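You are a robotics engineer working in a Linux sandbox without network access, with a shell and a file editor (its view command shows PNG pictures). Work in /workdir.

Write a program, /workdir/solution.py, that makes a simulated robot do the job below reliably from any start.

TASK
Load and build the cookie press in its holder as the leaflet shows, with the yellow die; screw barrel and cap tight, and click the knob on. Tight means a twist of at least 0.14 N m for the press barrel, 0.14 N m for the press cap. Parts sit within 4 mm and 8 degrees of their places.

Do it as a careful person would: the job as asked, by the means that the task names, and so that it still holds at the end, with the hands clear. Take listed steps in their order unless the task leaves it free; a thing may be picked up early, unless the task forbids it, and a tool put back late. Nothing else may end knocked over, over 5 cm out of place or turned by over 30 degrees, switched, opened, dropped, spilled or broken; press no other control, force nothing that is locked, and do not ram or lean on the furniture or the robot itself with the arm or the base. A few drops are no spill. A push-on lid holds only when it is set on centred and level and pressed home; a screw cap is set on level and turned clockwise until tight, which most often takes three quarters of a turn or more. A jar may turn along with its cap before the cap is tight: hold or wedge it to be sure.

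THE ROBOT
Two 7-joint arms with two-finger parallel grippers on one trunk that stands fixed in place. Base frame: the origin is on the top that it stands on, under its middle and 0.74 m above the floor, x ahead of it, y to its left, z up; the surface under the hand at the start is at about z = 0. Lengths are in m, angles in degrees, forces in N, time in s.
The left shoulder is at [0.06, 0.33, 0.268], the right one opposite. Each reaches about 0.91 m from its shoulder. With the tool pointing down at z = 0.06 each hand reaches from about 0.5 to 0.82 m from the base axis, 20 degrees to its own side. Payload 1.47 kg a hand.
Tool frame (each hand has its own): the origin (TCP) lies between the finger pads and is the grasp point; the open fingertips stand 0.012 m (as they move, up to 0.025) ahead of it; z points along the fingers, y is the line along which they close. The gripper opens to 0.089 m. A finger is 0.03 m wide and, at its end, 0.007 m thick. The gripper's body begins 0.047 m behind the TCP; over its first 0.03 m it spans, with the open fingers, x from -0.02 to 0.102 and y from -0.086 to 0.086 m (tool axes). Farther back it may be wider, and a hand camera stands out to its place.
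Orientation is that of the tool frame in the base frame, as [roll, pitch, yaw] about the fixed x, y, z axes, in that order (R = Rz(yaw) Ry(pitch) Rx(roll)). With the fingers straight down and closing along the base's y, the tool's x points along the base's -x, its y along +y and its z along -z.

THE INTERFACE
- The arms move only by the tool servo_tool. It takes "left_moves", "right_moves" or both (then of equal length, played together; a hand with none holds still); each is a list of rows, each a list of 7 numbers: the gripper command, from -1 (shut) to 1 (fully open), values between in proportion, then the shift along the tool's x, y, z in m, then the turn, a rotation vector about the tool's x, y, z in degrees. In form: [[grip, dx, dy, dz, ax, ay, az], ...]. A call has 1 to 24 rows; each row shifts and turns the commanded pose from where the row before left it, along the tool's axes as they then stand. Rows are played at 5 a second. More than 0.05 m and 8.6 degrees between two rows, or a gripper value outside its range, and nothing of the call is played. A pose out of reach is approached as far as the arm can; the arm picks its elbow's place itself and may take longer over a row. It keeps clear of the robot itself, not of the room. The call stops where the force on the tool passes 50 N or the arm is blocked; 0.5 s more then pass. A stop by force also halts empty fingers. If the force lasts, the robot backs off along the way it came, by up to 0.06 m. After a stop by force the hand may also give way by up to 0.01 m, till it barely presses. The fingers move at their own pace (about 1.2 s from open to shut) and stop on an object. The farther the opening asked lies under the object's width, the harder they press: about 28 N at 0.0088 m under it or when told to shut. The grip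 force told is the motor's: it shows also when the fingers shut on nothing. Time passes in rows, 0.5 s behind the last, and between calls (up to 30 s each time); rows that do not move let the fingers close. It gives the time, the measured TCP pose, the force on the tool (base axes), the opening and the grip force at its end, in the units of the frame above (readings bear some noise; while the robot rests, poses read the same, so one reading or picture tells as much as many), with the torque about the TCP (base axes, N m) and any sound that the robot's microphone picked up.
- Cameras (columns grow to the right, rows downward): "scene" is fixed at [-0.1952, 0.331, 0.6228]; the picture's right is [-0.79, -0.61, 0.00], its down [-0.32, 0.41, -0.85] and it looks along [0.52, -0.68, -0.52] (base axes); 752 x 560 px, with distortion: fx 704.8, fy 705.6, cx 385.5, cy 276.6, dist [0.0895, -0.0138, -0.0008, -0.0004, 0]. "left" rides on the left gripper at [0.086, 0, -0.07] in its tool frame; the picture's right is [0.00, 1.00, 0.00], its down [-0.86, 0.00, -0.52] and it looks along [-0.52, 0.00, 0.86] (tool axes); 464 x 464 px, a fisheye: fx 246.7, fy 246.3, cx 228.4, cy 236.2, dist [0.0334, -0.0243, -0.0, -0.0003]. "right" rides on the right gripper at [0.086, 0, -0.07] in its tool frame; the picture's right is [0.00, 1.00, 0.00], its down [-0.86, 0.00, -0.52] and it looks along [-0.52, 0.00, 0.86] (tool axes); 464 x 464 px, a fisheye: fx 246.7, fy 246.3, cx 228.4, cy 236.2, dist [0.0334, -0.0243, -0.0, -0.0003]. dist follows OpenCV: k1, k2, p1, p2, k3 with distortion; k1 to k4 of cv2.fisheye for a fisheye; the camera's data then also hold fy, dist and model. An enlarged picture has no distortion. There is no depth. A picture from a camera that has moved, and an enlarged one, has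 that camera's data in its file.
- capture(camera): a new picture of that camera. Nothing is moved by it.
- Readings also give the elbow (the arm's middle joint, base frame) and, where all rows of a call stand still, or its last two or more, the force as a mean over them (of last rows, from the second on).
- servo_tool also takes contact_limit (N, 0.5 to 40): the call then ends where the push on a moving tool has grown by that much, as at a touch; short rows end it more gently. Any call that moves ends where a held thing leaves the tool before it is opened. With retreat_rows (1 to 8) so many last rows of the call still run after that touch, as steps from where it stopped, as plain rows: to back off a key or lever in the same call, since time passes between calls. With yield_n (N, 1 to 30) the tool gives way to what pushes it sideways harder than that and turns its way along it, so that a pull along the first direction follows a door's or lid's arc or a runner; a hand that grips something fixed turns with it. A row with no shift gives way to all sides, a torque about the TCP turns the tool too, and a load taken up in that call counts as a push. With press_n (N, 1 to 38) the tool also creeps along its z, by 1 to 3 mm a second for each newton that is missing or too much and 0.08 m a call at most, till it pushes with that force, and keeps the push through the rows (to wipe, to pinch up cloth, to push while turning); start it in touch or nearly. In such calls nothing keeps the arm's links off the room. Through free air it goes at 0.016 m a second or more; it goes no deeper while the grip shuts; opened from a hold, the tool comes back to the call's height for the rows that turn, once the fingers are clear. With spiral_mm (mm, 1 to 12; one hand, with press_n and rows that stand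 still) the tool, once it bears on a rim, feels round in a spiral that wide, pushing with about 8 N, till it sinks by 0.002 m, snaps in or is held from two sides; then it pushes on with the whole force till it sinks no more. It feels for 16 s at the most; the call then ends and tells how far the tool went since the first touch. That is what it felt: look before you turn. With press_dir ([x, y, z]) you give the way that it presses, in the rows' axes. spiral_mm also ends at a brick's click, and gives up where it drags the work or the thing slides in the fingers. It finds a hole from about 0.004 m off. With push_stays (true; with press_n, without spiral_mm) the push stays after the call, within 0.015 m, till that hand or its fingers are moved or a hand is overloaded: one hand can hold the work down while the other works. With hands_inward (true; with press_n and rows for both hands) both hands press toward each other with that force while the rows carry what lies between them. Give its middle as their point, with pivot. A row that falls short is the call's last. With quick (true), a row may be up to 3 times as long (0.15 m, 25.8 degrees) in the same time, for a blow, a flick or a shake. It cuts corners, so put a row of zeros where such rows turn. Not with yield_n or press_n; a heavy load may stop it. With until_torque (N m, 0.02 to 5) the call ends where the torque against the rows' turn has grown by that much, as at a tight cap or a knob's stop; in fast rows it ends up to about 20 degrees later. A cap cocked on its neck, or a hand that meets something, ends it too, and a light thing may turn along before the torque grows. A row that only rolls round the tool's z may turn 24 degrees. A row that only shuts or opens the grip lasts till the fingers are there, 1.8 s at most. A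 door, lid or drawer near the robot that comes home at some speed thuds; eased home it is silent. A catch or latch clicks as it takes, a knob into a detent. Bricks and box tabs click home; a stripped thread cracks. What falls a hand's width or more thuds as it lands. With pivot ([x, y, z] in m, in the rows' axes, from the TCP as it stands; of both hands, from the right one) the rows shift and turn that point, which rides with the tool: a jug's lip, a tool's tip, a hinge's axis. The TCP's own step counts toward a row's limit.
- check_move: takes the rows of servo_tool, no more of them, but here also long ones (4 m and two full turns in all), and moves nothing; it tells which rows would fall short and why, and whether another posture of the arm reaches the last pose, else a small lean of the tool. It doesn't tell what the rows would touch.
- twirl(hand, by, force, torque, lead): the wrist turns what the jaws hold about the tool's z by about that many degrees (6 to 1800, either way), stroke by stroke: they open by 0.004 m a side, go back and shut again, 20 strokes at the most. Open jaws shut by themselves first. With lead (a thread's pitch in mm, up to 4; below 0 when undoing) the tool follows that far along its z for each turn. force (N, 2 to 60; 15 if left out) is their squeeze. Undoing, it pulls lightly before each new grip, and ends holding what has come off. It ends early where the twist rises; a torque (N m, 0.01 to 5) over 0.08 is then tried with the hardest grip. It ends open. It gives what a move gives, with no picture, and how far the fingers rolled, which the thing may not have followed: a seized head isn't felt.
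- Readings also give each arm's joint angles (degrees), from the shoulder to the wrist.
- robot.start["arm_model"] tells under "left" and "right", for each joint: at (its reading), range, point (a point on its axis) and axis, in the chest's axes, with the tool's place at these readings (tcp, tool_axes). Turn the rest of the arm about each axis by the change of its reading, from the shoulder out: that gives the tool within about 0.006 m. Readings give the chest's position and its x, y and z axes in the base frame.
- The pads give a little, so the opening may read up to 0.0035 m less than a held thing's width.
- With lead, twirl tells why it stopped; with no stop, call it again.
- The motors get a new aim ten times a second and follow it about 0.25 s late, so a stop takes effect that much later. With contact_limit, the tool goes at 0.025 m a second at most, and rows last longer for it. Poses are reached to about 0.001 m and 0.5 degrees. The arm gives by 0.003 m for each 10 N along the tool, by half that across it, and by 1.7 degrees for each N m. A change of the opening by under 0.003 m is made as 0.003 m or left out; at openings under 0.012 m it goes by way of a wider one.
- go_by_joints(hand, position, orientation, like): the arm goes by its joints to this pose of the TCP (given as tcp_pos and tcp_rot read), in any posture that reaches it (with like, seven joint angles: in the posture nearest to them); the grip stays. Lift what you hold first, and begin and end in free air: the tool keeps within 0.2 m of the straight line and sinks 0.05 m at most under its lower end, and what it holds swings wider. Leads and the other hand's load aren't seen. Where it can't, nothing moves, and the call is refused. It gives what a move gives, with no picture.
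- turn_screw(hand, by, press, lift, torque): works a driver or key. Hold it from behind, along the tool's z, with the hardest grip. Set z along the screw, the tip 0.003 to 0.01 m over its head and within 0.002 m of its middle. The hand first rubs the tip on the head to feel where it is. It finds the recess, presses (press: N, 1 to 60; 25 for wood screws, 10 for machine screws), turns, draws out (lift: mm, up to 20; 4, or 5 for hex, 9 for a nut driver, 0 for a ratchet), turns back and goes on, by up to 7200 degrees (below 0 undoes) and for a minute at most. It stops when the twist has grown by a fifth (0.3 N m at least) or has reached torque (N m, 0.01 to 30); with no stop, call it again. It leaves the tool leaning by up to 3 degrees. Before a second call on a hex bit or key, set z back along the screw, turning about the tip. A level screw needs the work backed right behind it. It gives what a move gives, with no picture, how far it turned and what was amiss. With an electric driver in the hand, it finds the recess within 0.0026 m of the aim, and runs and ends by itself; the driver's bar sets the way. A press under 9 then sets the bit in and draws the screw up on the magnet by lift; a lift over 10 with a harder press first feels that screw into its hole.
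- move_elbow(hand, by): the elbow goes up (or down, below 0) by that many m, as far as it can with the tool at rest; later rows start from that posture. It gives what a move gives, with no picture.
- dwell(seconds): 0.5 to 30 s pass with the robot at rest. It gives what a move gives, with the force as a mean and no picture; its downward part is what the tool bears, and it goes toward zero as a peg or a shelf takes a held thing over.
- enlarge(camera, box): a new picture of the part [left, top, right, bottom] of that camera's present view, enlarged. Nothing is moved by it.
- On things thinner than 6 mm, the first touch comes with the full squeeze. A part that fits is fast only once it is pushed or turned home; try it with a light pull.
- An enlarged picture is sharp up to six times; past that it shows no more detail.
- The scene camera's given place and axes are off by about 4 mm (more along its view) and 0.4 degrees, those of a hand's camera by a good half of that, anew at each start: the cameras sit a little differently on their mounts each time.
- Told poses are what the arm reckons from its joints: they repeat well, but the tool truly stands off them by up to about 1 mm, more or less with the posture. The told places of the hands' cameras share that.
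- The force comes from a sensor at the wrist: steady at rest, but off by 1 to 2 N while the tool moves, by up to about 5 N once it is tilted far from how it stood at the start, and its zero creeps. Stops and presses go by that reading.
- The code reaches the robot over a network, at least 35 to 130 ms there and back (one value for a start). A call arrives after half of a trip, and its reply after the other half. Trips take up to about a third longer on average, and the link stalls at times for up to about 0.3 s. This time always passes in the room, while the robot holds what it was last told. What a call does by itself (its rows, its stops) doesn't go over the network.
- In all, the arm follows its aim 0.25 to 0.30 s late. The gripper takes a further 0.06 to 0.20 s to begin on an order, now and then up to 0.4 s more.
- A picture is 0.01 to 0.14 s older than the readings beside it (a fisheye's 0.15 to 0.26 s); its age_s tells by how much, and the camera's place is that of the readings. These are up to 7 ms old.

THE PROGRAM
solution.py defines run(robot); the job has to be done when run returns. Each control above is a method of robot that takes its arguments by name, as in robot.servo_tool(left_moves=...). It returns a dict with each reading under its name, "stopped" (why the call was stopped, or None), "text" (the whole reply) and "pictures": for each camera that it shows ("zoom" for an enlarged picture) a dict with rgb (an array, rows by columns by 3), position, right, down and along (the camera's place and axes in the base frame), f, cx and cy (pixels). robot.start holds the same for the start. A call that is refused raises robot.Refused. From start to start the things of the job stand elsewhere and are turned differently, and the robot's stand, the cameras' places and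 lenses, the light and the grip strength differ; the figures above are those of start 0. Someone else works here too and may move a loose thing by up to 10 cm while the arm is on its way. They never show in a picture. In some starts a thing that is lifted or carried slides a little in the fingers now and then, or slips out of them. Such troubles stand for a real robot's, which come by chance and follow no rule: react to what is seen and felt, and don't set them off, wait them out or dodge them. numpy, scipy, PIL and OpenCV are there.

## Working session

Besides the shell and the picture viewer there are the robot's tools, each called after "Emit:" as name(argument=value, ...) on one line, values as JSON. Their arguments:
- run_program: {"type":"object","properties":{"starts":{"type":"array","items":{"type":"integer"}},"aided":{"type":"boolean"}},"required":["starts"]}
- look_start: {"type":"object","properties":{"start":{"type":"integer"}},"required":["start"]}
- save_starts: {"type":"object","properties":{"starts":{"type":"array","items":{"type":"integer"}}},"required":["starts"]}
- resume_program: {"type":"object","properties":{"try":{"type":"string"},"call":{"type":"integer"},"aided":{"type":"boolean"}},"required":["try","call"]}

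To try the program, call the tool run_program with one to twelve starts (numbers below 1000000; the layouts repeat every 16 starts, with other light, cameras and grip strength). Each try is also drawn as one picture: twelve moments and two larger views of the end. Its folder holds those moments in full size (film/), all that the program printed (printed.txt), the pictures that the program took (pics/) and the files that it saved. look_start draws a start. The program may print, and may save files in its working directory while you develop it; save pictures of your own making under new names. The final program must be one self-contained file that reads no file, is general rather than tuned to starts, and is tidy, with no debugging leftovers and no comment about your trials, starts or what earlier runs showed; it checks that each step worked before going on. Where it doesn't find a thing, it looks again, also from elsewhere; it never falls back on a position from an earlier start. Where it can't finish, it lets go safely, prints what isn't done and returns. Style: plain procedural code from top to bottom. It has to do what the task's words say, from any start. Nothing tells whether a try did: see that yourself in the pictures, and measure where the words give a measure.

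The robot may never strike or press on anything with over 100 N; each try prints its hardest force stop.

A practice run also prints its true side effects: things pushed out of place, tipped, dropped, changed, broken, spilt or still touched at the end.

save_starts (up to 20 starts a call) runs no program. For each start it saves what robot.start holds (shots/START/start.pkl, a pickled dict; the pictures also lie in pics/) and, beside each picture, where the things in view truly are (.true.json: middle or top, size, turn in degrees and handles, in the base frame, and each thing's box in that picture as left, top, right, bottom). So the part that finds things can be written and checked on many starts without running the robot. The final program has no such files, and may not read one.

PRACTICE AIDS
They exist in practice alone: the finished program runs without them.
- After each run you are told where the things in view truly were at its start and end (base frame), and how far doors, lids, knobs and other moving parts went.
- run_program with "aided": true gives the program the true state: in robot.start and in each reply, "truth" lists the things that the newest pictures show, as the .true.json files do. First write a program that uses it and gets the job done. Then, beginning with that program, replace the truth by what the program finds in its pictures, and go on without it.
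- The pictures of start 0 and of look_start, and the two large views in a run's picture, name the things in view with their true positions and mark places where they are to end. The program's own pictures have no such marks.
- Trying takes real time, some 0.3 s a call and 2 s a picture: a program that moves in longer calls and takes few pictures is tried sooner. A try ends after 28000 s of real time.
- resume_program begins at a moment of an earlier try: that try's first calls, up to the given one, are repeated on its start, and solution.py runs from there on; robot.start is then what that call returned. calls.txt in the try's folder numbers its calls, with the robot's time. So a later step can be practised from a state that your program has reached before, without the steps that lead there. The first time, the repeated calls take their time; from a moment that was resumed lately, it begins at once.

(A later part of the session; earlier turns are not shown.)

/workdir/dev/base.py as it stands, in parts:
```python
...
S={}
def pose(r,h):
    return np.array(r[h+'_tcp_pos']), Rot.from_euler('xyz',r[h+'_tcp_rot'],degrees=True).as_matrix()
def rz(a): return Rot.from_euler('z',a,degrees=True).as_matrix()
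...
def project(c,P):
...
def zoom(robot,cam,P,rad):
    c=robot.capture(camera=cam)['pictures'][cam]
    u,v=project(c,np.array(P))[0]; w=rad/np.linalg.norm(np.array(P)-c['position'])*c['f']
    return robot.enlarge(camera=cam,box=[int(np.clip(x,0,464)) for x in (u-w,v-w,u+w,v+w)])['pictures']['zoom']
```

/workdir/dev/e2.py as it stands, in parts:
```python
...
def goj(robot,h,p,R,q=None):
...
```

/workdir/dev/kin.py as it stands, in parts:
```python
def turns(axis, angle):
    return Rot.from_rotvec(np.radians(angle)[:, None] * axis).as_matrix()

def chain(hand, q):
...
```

```bash
cd /workdir; cat > dev/body.py <<'EOF'
# link, from (x, y, z), to (x, y, z), radius: arm folded at (0,0,0,180,0,0,0), from its foot
LINKS = [
 (0,(0,0,0.0),(0,0,0.15),0.05),
 (1,(0,0,0.17),(0,0,0.267),0.05),
 (1,(0,0,0.267),(0,0.04,0.267),0.05),
 (2,(0,0.085,0.267),(0,0.085,0.36),0.048),
 (2,(0,0.085,0.36),(0,0,0.42),0.048),
 (3,(0,0,0.43),(0,0,0.49),0.046),
 (3,(0,0,0.49),(0.0525,0,0.56),0.046),
 (4,(0.0525,-0.06,0.56),(0.12,-0.05,0.49),0.044),
 (4,(0.12,-0.05,0.49),(0.13,0,0.44),0.044),
 (4,(0.13,0,0.44),(0.13,0,0.39),0.044),
 (5,(0.13,0,0.39),(0.13,0.055,0.31),0.04),
 (5,(0.13,0.055,0.31),(0.13,0.055,0.2185),0.04),
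 (6,(0.13,0,0.2185),(0.206,0,0.2185),0.04),
 (6,(0.206,0,0.24),(0.206,0,0.15),0.04),
]
def frames(hand,q):
    m=S['model'][hand]
    P0,A0,_,_=chain(hand,[0,0,0,180,0,0,0]); P0,A0=P0[0],A0[0]
    R=np.eye(3); t=np.zeros(3); out=[(R,t)]
    for i in range(7):
        p=R@P0[i]+t; R=R@turns(A0[i],np.array([q[i]-(180 if i==3 else 0)]))[0]; t=p-R@P0[i]; out.append((R,t))
    return out,P0[0]*[1,1,0]
def draw_arm(im,c,hand,q,sc):
    fr,foot=frames(hand,q)
    cols=[(0,0,255),(0,160,255),(0,200,0),(255,0,0),(255,0,255),(0,200,200),(200,200,0),(0,0,0)]
    for k,a,b,r in LINKS:
        m=np.zeros(im.shape[:2],np.uint8)
        for f in np.linspace(0,1,12):
            p=fr[k][0]@(foot+np.array(a)*(1-f)+np.array(b)*f)+fr[k][1]
            d=p-c['position']
            if d@c['along']<0.1: continue
            n=d/np.linalg.norm(d); e1=np.cross(n,[0,0,1.]); e1/=np.linalg.norm(e1); e2=np.cross(n,e1)
            th=np.linspace(0,6.283,24)[:,None]
            uv=project(c,p+r*(np.cos(th)*e1+np.sin(th)*e2))*sc
            if np.abs(uv).max()<3000: cv2.fillPoly(m,[uv.astype(np.int32)],255)
        cv2.drawContours(im,cv2.findContours(m,cv2.RETR_EXTERNAL,cv2.CHAIN_APPROX_NONE)[0],-1,cols[k],1)
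EOF
cat > dev/t.py <<'EOF'
exec(open('dev/base.py').read()); exec(open('dev/kin.py').read()); exec(open('dev/body.py').read())
ims=[]
for i in (2,3,4,6,10,11):
    s=pickle.load(open(f'shots/{i}/start.pkl','rb'))
    S['model']=s['arm_model']; S['chest']=np.array(s['chest position'])
    c=s['pictures']['scene']; im=c['rgb'][:,:,::-1].copy()
    for h in ('left','right'): draw_arm(im,c,h,s[h+'_joint angles'],1)
    ims.append(im)
cv2.imwrite('v/a.jpg',np.vstack([np.hstack(ims[r*2:r*2+2]) for r in range(3)]))
EOF
python3 dev/t.py
```

```text
(no output)
```

View /workdir/v/a.jpg

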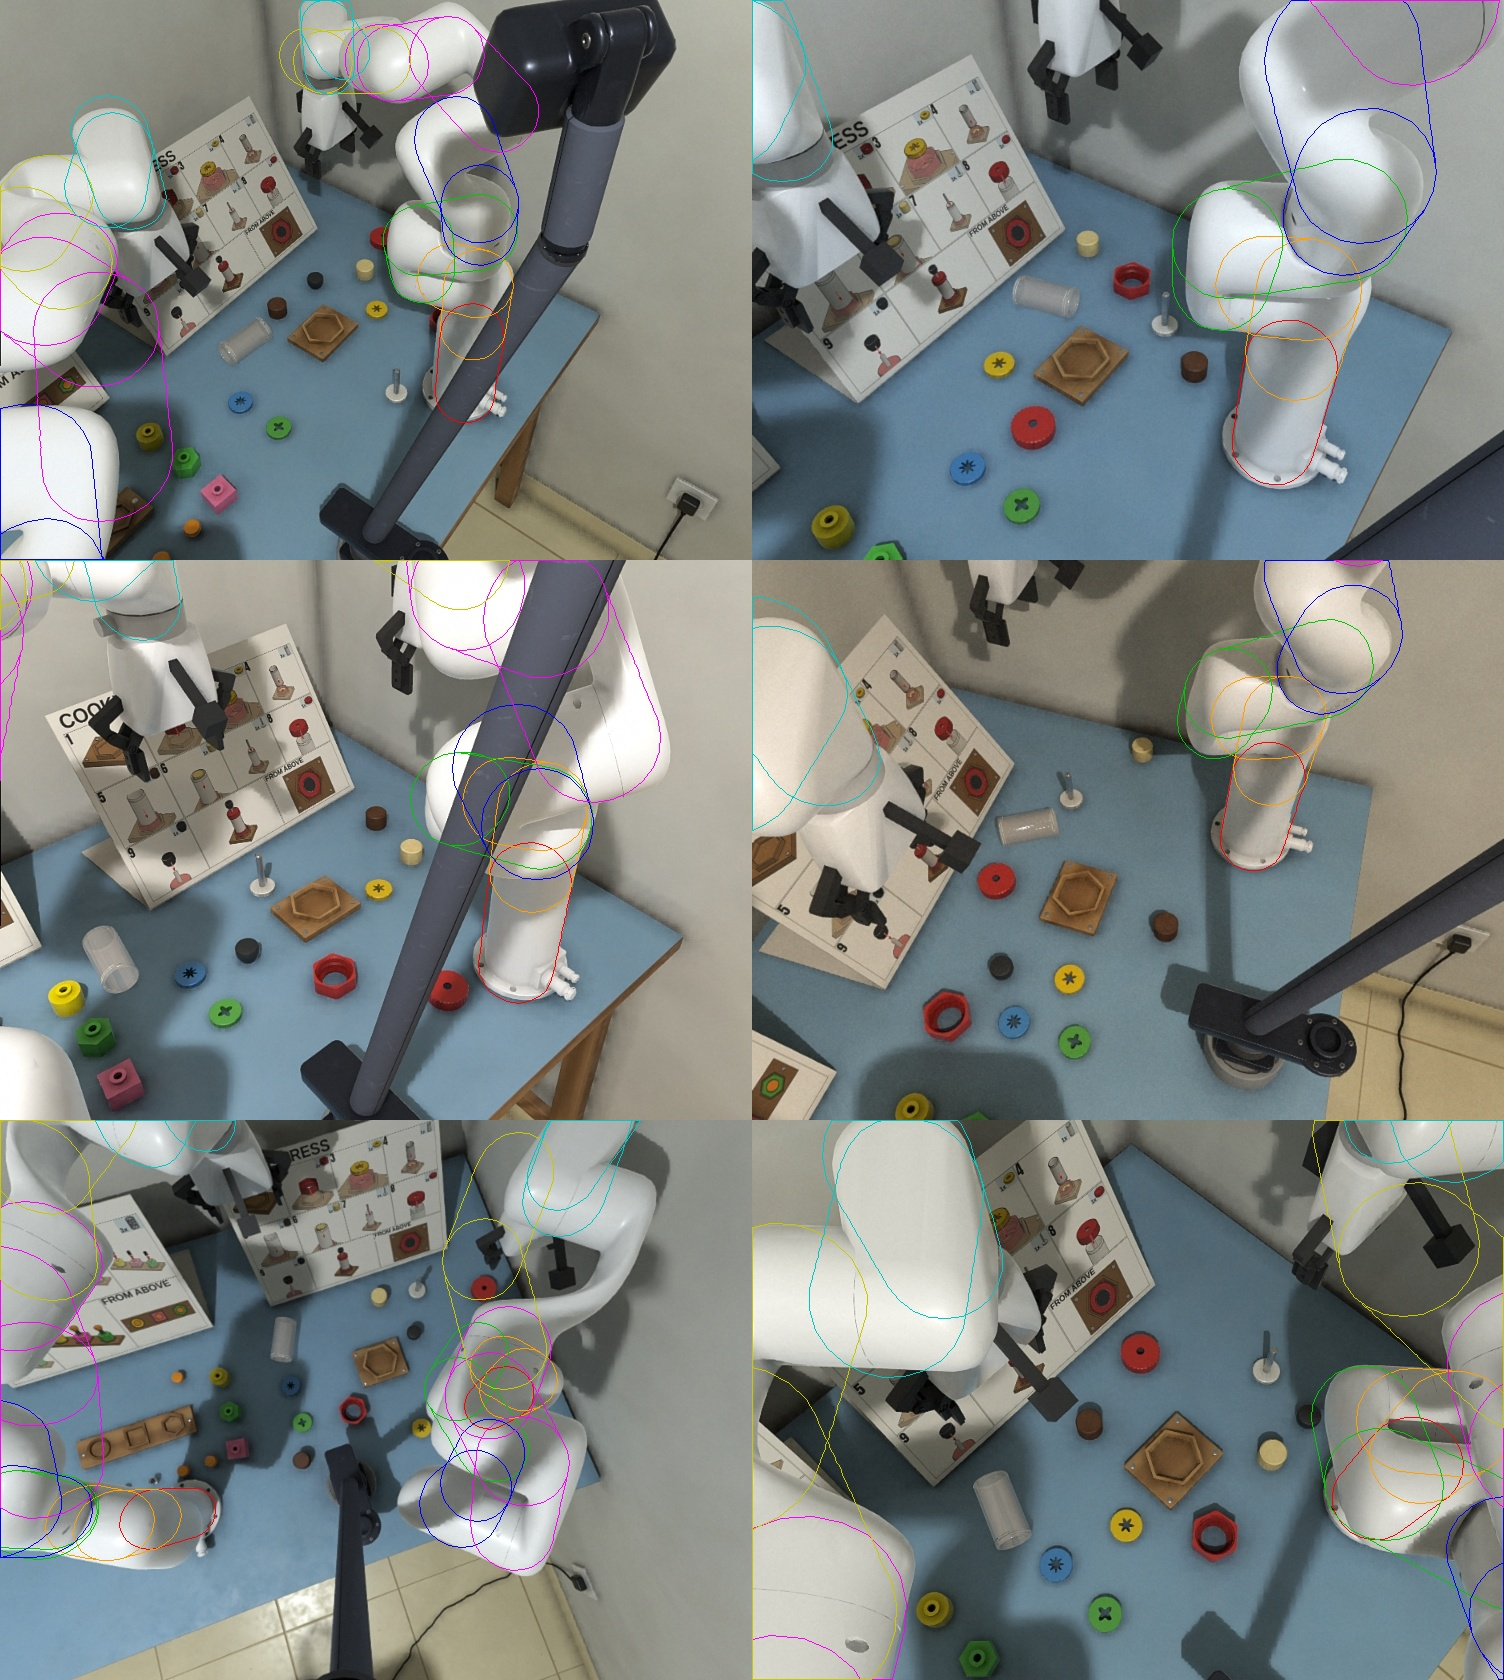

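```bash
cd /workdir; cat > dev/e3.py <<'EOF'
exec(open('/workdir/dev/e2.py').read().split('def run')[0])
def goq(robot,h,q):
    q0=np.array(S.get('r',robot.start)[h+'_joint angles']); q=np.array(q,float)
    n=int(np.abs((q-q0)*[1,1,1,1,1,1,0.3]).max()/35)+1
    for i in range(1,n+1):
        qi=q0+(q-q0)*i/n
        _,_,t,R=chain(h,qi)
        if goj(robot,h,t[0],R[0],qi) is None: return
def run(robot):
    s=robot.start; S['model']=s['arm_model']; S['chest']=np.array(s['chest position'])
    log=[]
    def snap(P,rad):
        c=zoom(robot,'left',P,rad)
        log.append((c,S['r']))
    goq(robot,'left',[0,-40,0,140,0,80,0])
    goq(robot,'left',[0,-25,0,120,-75,10,-90])
    print(robot.capture(camera='left')['pictures']['left']['along'])
    for q in ([0,-15,0,125,0,70,0],[0,-15,0,125,0,70,90],[50,-15,0,125,0,70,50],[50,-15,-60,125,0,70,0]):
        goq(robot,'right',q)
        P,_,t,R=chain('right',q)
        snap(P[0,2]*0.5+P[0,1]*0.5,0.25); snap(P[0,3]*0.5+P[0,6]*0.5,0.25); snap(t[0]-0.1*R[0][:,2],0.16)
    r=robot.servo_tool(right_moves=[[0,0,0,0,0,0,0]]); S['r']=r
    snap(t[0]-0.05*R[0][:,2],0.1)
    snap([0,0,0.1],0.2)
    snap([0,0,0.7],0.4)
    pickle.dump(log,open('arm.pkl','wb'))
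EOF
cat dev/base.py dev/kin.py dev/e3.py > solution.py
cat > dev/t.py <<'EOF'
exec(open('dev/base.py').read()); exec(open('dev/kin.py').read())
np.set_printoptions(precision=3,suppress=True,linewidth=150)
s=pickle.load(open('shots/2/start.pkl','rb'))
S['model']=s['arm_model']; S['chest']=np.array(s['chest position'])
for q in ([0,-25,0,120,-75,10,-90],[0,-25,0,120,75,10,90],[0,-25,0,120,-75,10,90],[0,-25,0,120,75,10,-90],[0,-25,0,120,90,50,0],[0,-25,0,120,-90,50,0],[0,-25,0,120,-90,70,0]):
    _,_,t,R=chain('left',q); print(q,t,R[0][:,2],R[0]@[-.52,0,.86])
for q in ([0,-15,0,125,0,70,0],[50,-15,0,125,0,70,50],[50,-15,-60,125,0,70,0]): print(chain('right',q)[2])
EOF
python3 dev/t.py
```

```text
[0, -25, 0, 120, -75, 10, -90] [[0.588 0.299 0.589]] [ 0.977  0.168 -0.131] [0.884 0.279 0.388]
[0, -25, 0, 120, 75, 10, 90] [[0.588 0.361 0.589]] [ 0.977 -0.168 -0.131] [ 0.884 -0.279  0.388]
[0, -25, 0, 120, -75, 10, 90] [[0.588 0.299 0.589]] [ 0.977  0.168 -0.131] [ 0.796  0.01  -0.613]
[0, -25, 0, 120, 75, 10, -90] [[0.588 0.361 0.589]] [ 0.977 -0.168 -0.131] [ 0.797 -0.01  -0.613]
[0, -25, 0, 120, 90, 50, 0] [[0.548 0.19  0.584]] [ 0.64  -0.766 -0.056] [ 0.154 -0.993 -0.013]
[0, -25, 0, 120, -90, 50, 0] [[0.548 0.47  0.584]] [ 0.64   0.766 -0.056] [ 0.154  0.993 -0.013]
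[0, -25, 0, 120, -90, 70, 0] [[0.487 0.536 0.59 ]] [ 0.341  0.94  -0.03 ] [-0.194  0.986  0.017]
[[ 0.459 -0.33   0.274]]
[[ 0.317 -0.024  0.274]]
[[ 0.453 -0.383  0.224]]
```

```bash
cd /workdir; sed -i 's/\[0,-25,0,120,-75,10,-90\]/[-20,-30,0,125,90,105,0]/' dev/e3.py; cat dev/base.py dev/kin.py dev/e3.py > solution.py
cat > dev/t.py <<'EOF'
exec(open('dev/base.py').read()); exec(open('dev/kin.py').read())
np.set_printoptions(precision=3,suppress=True,linewidth=150)
s=pickle.load(open('shots/2/start.pkl','rb'))
S['model']=s['arm_model']; S['chest']=np.array(s['chest position'])
for f in np.linspace(0,1,5):
    q=np.array([0,-40,0,140,0,80,0])*(1-f)+f*np.array([-20,-30,0,125,90,105,0])
    _,_,t,R=chain('left',q); print(q,t,R[0][:,2],R[0]@[-.52,0,.86])
EOF
python3 dev/t.py
```

```text
[  0. -40.   0. 140.   0.  80.   0.] [[0.339 0.33  0.296]] [-0. -0. -1.] [-0.52 -0.   -0.86]
[ -5.   -37.5    0.   136.25  22.5   86.25   0.  ] [[0.337 0.261 0.323]] [-0.042 -0.387 -0.921] [-0.551 -0.391 -0.744]
[-10.  -35.    0.  132.5  45.   92.5   0. ] [[0.353 0.202 0.387]] [-0.011 -0.719 -0.695] [-0.517 -0.692 -0.514]
[-15.   -32.5    0.   128.75  67.5   98.75   0.  ] [[0.374 0.17  0.482]] [ 0.051 -0.932 -0.359] [-0.466 -0.862 -0.223]
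[-20. -30.   0. 125.  90. 105.   0.] [[0.389 0.175 0.595]] [ 0.088 -0.996  0.023] [-0.44  -0.901  0.063]
```

Emit:
run_program(starts=[2])

```text
start 2: the program ran to its end; ended at 27 s after 45 calls; force stops 0; side effects: none; picture: runs/005_start2/film.png
truly, at the start (base frame, m): press ring middle [0.16, -0.442, 0.011], turned -18.0 degrees; press die middle [0.283, -0.394, 0.004], turned 157.0 degrees; cocoa dough middle [0.43, -0.28, 0.014], turned -14.0 degrees; vanilla dough middle [0.359, -0.458, 0.014], turned 14.0 degrees; press piston middle [0.142, -0.259, 0.035], turned 35.0 degrees; press barrel middle [0.417, -0.182, 0.022], turned 83.0 degrees; press cap middle [0.389, -0.56, 0.008], turned 155.0 degrees; press knob middle [0.419, -0.378, 0.012], turned 19.0 degrees; round mould cup middle [0.408, 0.045, 0.015], turned -90.0 degrees; leaflet middle [0.614, -0.295, 0.133], turned -90.0 degrees; hexagon mould cup middle [0.328, 0.045, 0.015], turned -106.0 degrees; press die middle [0.343, -0.09, 0.004], turned -90.0 degrees; square mould cup middle [0.248, 0.053, 0.015], turned -98.0 degrees; press die middle [0.258, -0.09, 0.004], turned -90.0 degrees; mould button middle [0.438, 0.13, 0.008], turned -90.0 degrees; mould button middle [0.243, 0.112, 0.008], turned -90.0 degrees
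truly, at the end (base frame, m): press ring middle [0.16, -0.442, 0.011], turned -18.0 degrees; press die middle [0.283, -0.394, 0.004], turned 157.0 degrees; cocoa dough middle [0.43, -0.28, 0.014], turned -14.0 degrees; vanilla dough middle [0.359, -0.458, 0.014], turned 14.0 degrees; press piston middle [0.142, -0.259, 0.035], turned 35.0 degrees; press barrel middle [0.417, -0.182, 0.022], turned 83.0 degrees; press cap middle [0.389, -0.56, 0.008], turned 155.0 degrees; press knob middle [0.419, -0.378, 0.012], turned 19.0 degrees; leaflet middle [0.614, -0.295, 0.133], turned -90.0 degrees; press die middle [0.343, -0.09, 0.004], turned -90.0 degrees; press die middle [0.258, -0.09, 0.004], turned -90.0 degrees
go left [0.409 0.177 0.312] want [ 22. -19.   2. 122.  -0.  77. -66.] got [ 23. -19.   1. 122.  -0.  77. -66.] 2.1 None [-0.0003  0.0001  0.0002]
go left [0.339 0.33  0.296] want [  0. -40.   0. 140.   0.  80.   0.] got [ -0. -40.   0. 140.   0.  80.   0.] 4.2 None [-0.0008 -0.0001 -0.0006]
go left [0.341 0.24  0.339] want [ -7. -37.   0. 135.  30.  88.   0.] got [ -6. -37.  -0. 135.  30.  88.   1.] 5.5 None [-0.0002 -0.      0.0001]
go left [0.367 0.177 0.447] want [-13. -33.   0. 130.  60.  97.   0.] got [-13. -33.   0. 130.  60.  97.   0.] 6.9 None [-0.0001 -0.      0.0004]
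go left [0.389 0.175 0.595] want [-20. -30.   0. 125.  90. 105.  -0.] got [-18. -30.  -1. 125.  89. 104.   0.] 8.2 None [-0.0001 -0.0002  0.0006]
[-0.4395 -0.8964  0.0578]
go right [ 0.451 -0.419  0.267] want [-48. -18.  31. 127.  11.  68.  98.] got [-46. -18.  30. 127.  10.  68.  98.] 10.0 None [0.0003 0.0001 0.0003]
go right [ 0.457 -0.374  0.276] want [-24. -17.  16. 126.   5.  69.  49.] got [-23. -17.  15. 126.   5.  69.  49.] 11.8 None [ 0.0001  0.0006 -0.0001]
go right [ 0.459 -0.33   0.274] want [  0. -15.   0. 125.  -0.  70.   0.] got [ -0. -15.   0. 125.   0.  70.  -0.] 13.5 None [-0.      0.0001  0.0002]
go right [ 0.459 -0.33   0.274] want [  0. -15.   0. 125.   0.  70.  90.] got [ -2. -15.   2. 125.   0.  70.  90.] 16.3 None [-0.0002  0.0001 -0.    ]
go right [ 0.422 -0.162  0.274] want [ 24. -15.   1. 125.   0.  70.  70.] got [ 22. -15.   2. 125.   1.  70.  69.] 18.7 None [-0.0003 -0.001  -0.0003]
go right [ 0.317 -0.024  0.274] want [ 50. -15.   0. 125.   0.  70.  50.] got [ 48. -15.   2. 125.   1.  70.  49.] 19.9 None [-0.0002 -0.0002 -0.0003]
go right [ 0.433 -0.187  0.261] want [ 49. -15. -29. 125.   0.  70.  25.] got [ 46. -15. -27. 125.   1.  70.  24.] 22.4 None [-0.0003  0.001   0.001 ]
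go right [ 0.453 -0.383  0.224] want [ 50. -15. -60. 125.   0.  70.   0.] got [ 47. -14. -57. 125.   2.  70.  -1.] 23.8 None [-0.0002 -0.0001 -0.0004]
```

```bash
cd /workdir; python3 - <<'EOF'
s=open('dev/body.py').read()
a=s.index('LINKS = ['); b=s.index('def frames')
s=s[:a]+'''LINKS = [
 (0,(0,0,0.0),(0,0,0.15),0.05),
 (1,(0,0,0.17),(0,0,0.267),0.05),
 (2,(0,0.075,0.267),(0,0.075,0.355),0.048),
 (2,(0,0.075,0.355),(0,0,0.42),0.046),
 (3,(0,0,0.43),(0,0,0.47),0.046),
 (3,(0,0,0.47),(0.0525,0.025,0.56),0.046),
 (4,(0.0525,-0.065,0.56),(0.12,-0.05,0.49),0.044),
 (4,(0.12,-0.05,0.49),(0.13,0,0.44),0.044),
 (4,(0.13,0,0.44),(0.13,0,0.39),0.044),
 (5,(0.13,0,0.37),(0.13,-0.06,0.30),0.036),
 (5,(0.13,-0.06,0.30),(0.13,-0.06,0.2185),0.036),
 (6,(0.13,0,0.2185),(0.206,0,0.2185),0.04),
 (6,(0.206,0,0.22),(0.206,0,0.15),0.04),
]
'''+s[b:]
open('dev/body.py','w').write(s)
EOF
cat > dev/t.py <<'EOF'
exec(open('dev/base.py').read()); exec(open('dev/kin.py').read()); exec(open('dev/body.py').read())
s=pickle.load(open('shots/2/start.pkl','rb'))
S['model']=s['arm_model']; S['chest']=np.array(s['chest position'])
ims=[]
for k,(c,r) in enumerate(pickle.load(open('runs/005_start2/arm.pkl','rb'))):
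    im=c['rgb'][:,:,::-1].copy()
    if k<12 and k%3<2: draw_arm(im,c,'right',r['right_joint angles'],1)
    elif k<13:
        p,R=pose(r,'right')
        for z in np.arange(0.02,-0.17,-0.02):
            for ax in (0,1):
                for u in np.arange(-0.1,0.101,0.02):
                    v=np.array([0,0,z]); v[ax]=u
                    if abs(R[:,ax]@c['along'])<0.75: cv2.circle(im,tuple(project(c,p+R@v)[0].astype(int)),1,(0,0,255) if abs(u)<1e-6 or abs(z)<1e-6 else (0,255,255) if ax else (255,255,0),-1)
    else:
        for z in np.arange(0,1.1,0.05):
            for x in np.arange(-0.2,0.2,0.05): cv2.circle(im,tuple(project(c,np.array([x,0,z]))[0].astype(int)),1,(0,0,255) if abs(x)<1e-6 else (0,255,255),-1)
    ims.append(im)
ims.append(ims[0]*0)
ims=[ims[i] for i in (0,1,2,5,6,7,8,11,9,10,13,14)]
cv2.imwrite('v/a.jpg',np.vstack([np.hstack(ims[r*4:r*4+4]) for r in range(3)]))
EOF
python3 dev/t.py
```

```text
(no output)
```

View /workdir/v/a.jpg

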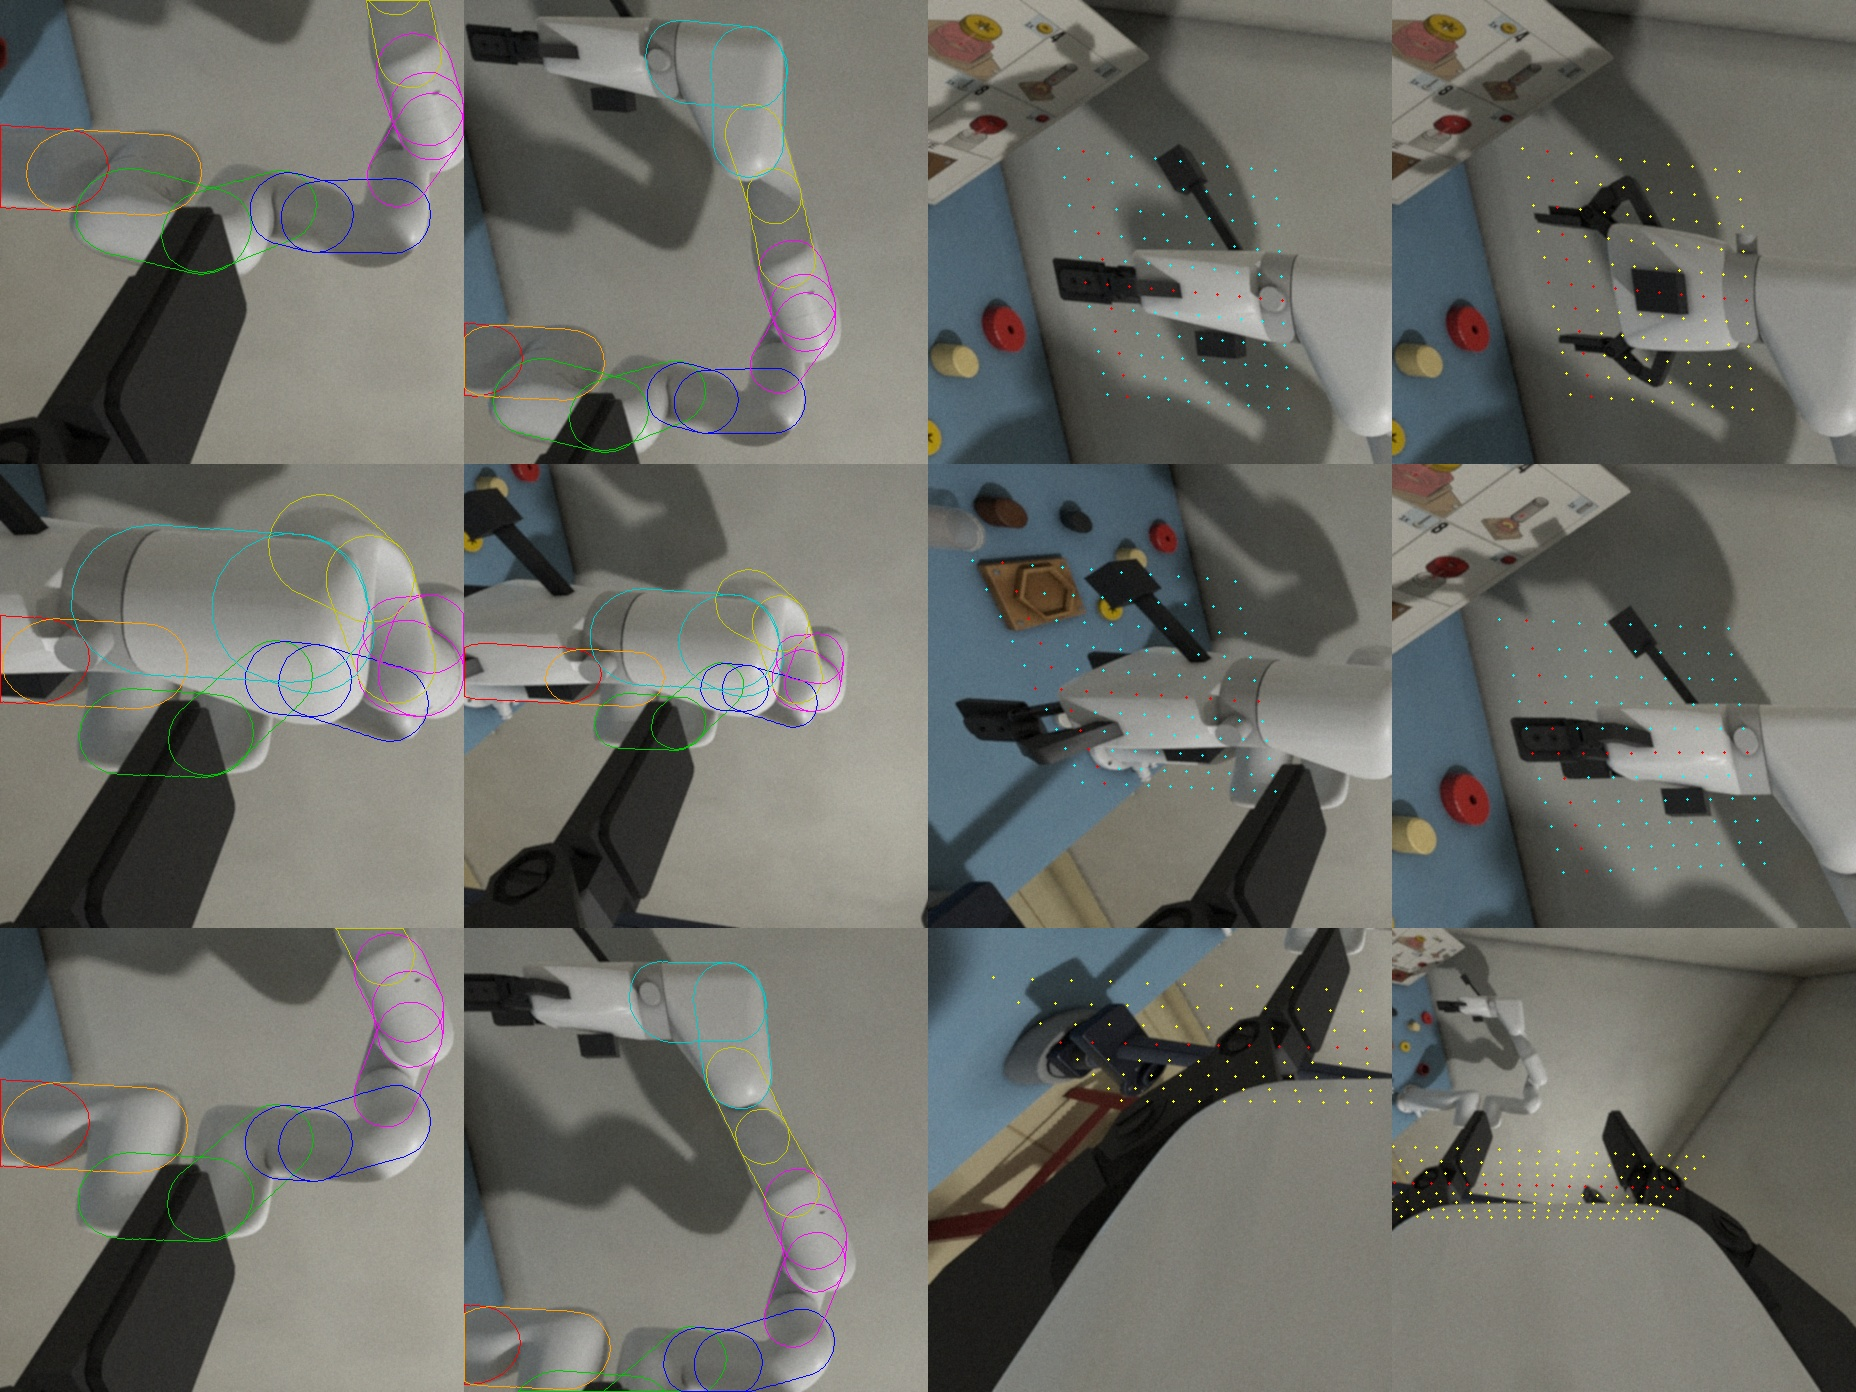

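```bash
cd /workdir; cat > dev/util.py <<'EOF'
import json,glob
def load(f):
    c=json.load(open(f.replace('.png','.json')))
    for k in ('position','right','down','along','dist'):
        if k in c: c[k]=np.array(c[k],float)
    c['rgb']=cv2.imread(f)[:,:,::-1].copy()
    return c
def tile(ims,nc,out):
    ims=list(ims)
    h=max(i.shape[0] for i in ims); w=max(i.shape[1] for i in ims)
    ims=[cv2.copyMakeBorder(i,0,h-i.shape[0],0,w-i.shape[1],0) for i in ims]
    while len(ims)%nc: ims.append(ims[0]*0)
    cv2.imwrite(out,np.vstack([np.hstack(ims[i:i+nc]) for i in range(0,len(ims),nc)]))
EOF
cat > dev/t.py <<'EOF'
exec(open('dev/base.py').read()); exec(open('dev/util.py').read())
from scipy import ndimage as ni
from scipy.optimize import least_squares
np.set_printoptions(precision=4,suppress=True,linewidth=150)
cs=[load(f) for f in sorted(glob.glob('runs/004_start9/pics/*zoom.png'))]
H=np.array([0.323,-0.19])
def rect(c,cen,z,half,res):
    g=np.arange(-half,half,res); X,Y=np.meshgrid(cen[0]+g,cen[1]+g,indexing='ij')
    uv=project(c,np.c_[X.ravel(),Y.ravel(),0*X.ravel()+z]).reshape(*X.shape,2).astype(np.float32)
    return cv2.remap(c['rgb'],uv[...,0],uv[...,1],cv2.INTER_LINEAR),X,Y
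obs=[]; ims=[]
for i,c in enumerate(cs):
    im,X,Y=rect(c,H,0.01,0.07,0.0004); ims.append(im[:,:,::-1])
    for j,(sx,sy) in enumerate(((1,1),(1,-1),(-1,1),(-1,-1))):
        cen=H+[sx*0.034,sy*0.046]
        for it in range(3):
            im,X,Y=rect(c,cen,0.01,0.008 if it==0 else 0.0055,0.0001)
            L=np.log(im+4.); r=ni.gaussian_filter(L[...,0]-L[...,2],1)
            m=r<np.percentile(r,80)-0.35; lab,n=ni.label(m)
            for b in set(np.r_[lab[0],lab[-1],lab[:,0],lab[:,-1]]): m[lab==b]=0
            if m.sum()<500: break
            cen=np.array([X[m].mean(),Y[m].mean()])
        else:
            obs.append((i,j,project(c,np.r_[cen,0.01])[0],np.sqrt(m.sum()/np.pi)*0.1))
tile(ims,5,'v/a.jpg')
print(len(obs),[round(o[3],2) for o in obs])
def fix(c,x):
    M=np.c_[c['right'],c['down'],c['along']]; M2=M@Rot.from_rotvec(x[3:6]).as_matrix()
    return dict(c,position=c['position']+M@x[:3],right=M2[:,0],down=M2[:,1],along=M2[:,2])
def res(x):
    out=[]
    for i,j,uv,_ in obs:
        sx,sy=((1,1),(1,-1),(-1,1),(-1,-1))[j]
        P=np.r_[x[6:8],x[8]]+rz(x[9])@[sx*x[10],sy*x[11],0]
        c=fix(cs[i],x); out+=list((project(c,P)[0]-uv)*np.linalg.norm(P-c['position'])/c['f']*1000)
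    return np.r_[out,x[:3]*30,x[3:6]*10]
r=least_squares(res,np.r_[np.zeros(6),H,0.01,0,0.034,0.046],x_scale=0.001,loss='soft_l1',f_scale=0.2)
print(r.x[:3]*1000,np.degrees(r.x[3:6]),r.x[6:],np.std(r.fun)); print(r.fun[:-6].round(2))
x=r.x; np.save('v/cal9.npy',x)
ims=[]
for i in (0,2,3):
  for z in (0.008,0.018):
    im,X,Y=rect(fix(cs[i],x),x[6:8],z,0.06,0.0002); im=im[:,:,::-1].copy()
    for k in range(-11,12): 
        cv2.line(im,(300+25*k,296),(300+25*k,304),(0,0,255) if k%2 else (0,255,255),1); cv2.line(im,(296,300+25*k),(304,300+25*k),(0,0,255) if k%2 else (0,255,255),1)
    ims.append(im)
tile([ims[i] for i in (0,2,4,1,3,5)],3,'v/b.jpg')
EOF
python3 dev/t.py
```

```text
11 [np.float64(3.49), np.float64(3.93), np.float64(2.23), np.float64(3.89), np.float64(4.02), np.float64(3.92), np.float64(3.86), np.float64(3.93), np.float64(3.95), np.float64(3.94), np.float64(3.92)]
[ 0.8869 -1.8658 -1.0604] [-0.0214  0.0486 -0.0294] [ 0.3284 -0.1901  0.01   -0.4189  0.0328  0.0438] 0.11762090204240305
[-0.23  0.04 -0.01  0.22  0.23 -0.31  0.01 -0.2  -0.1  -0.04  0.03  0.1   0.1   0.06  0.02 -0.    0.01  0.02  0.1   0.05 -0.21 -0.05]
```

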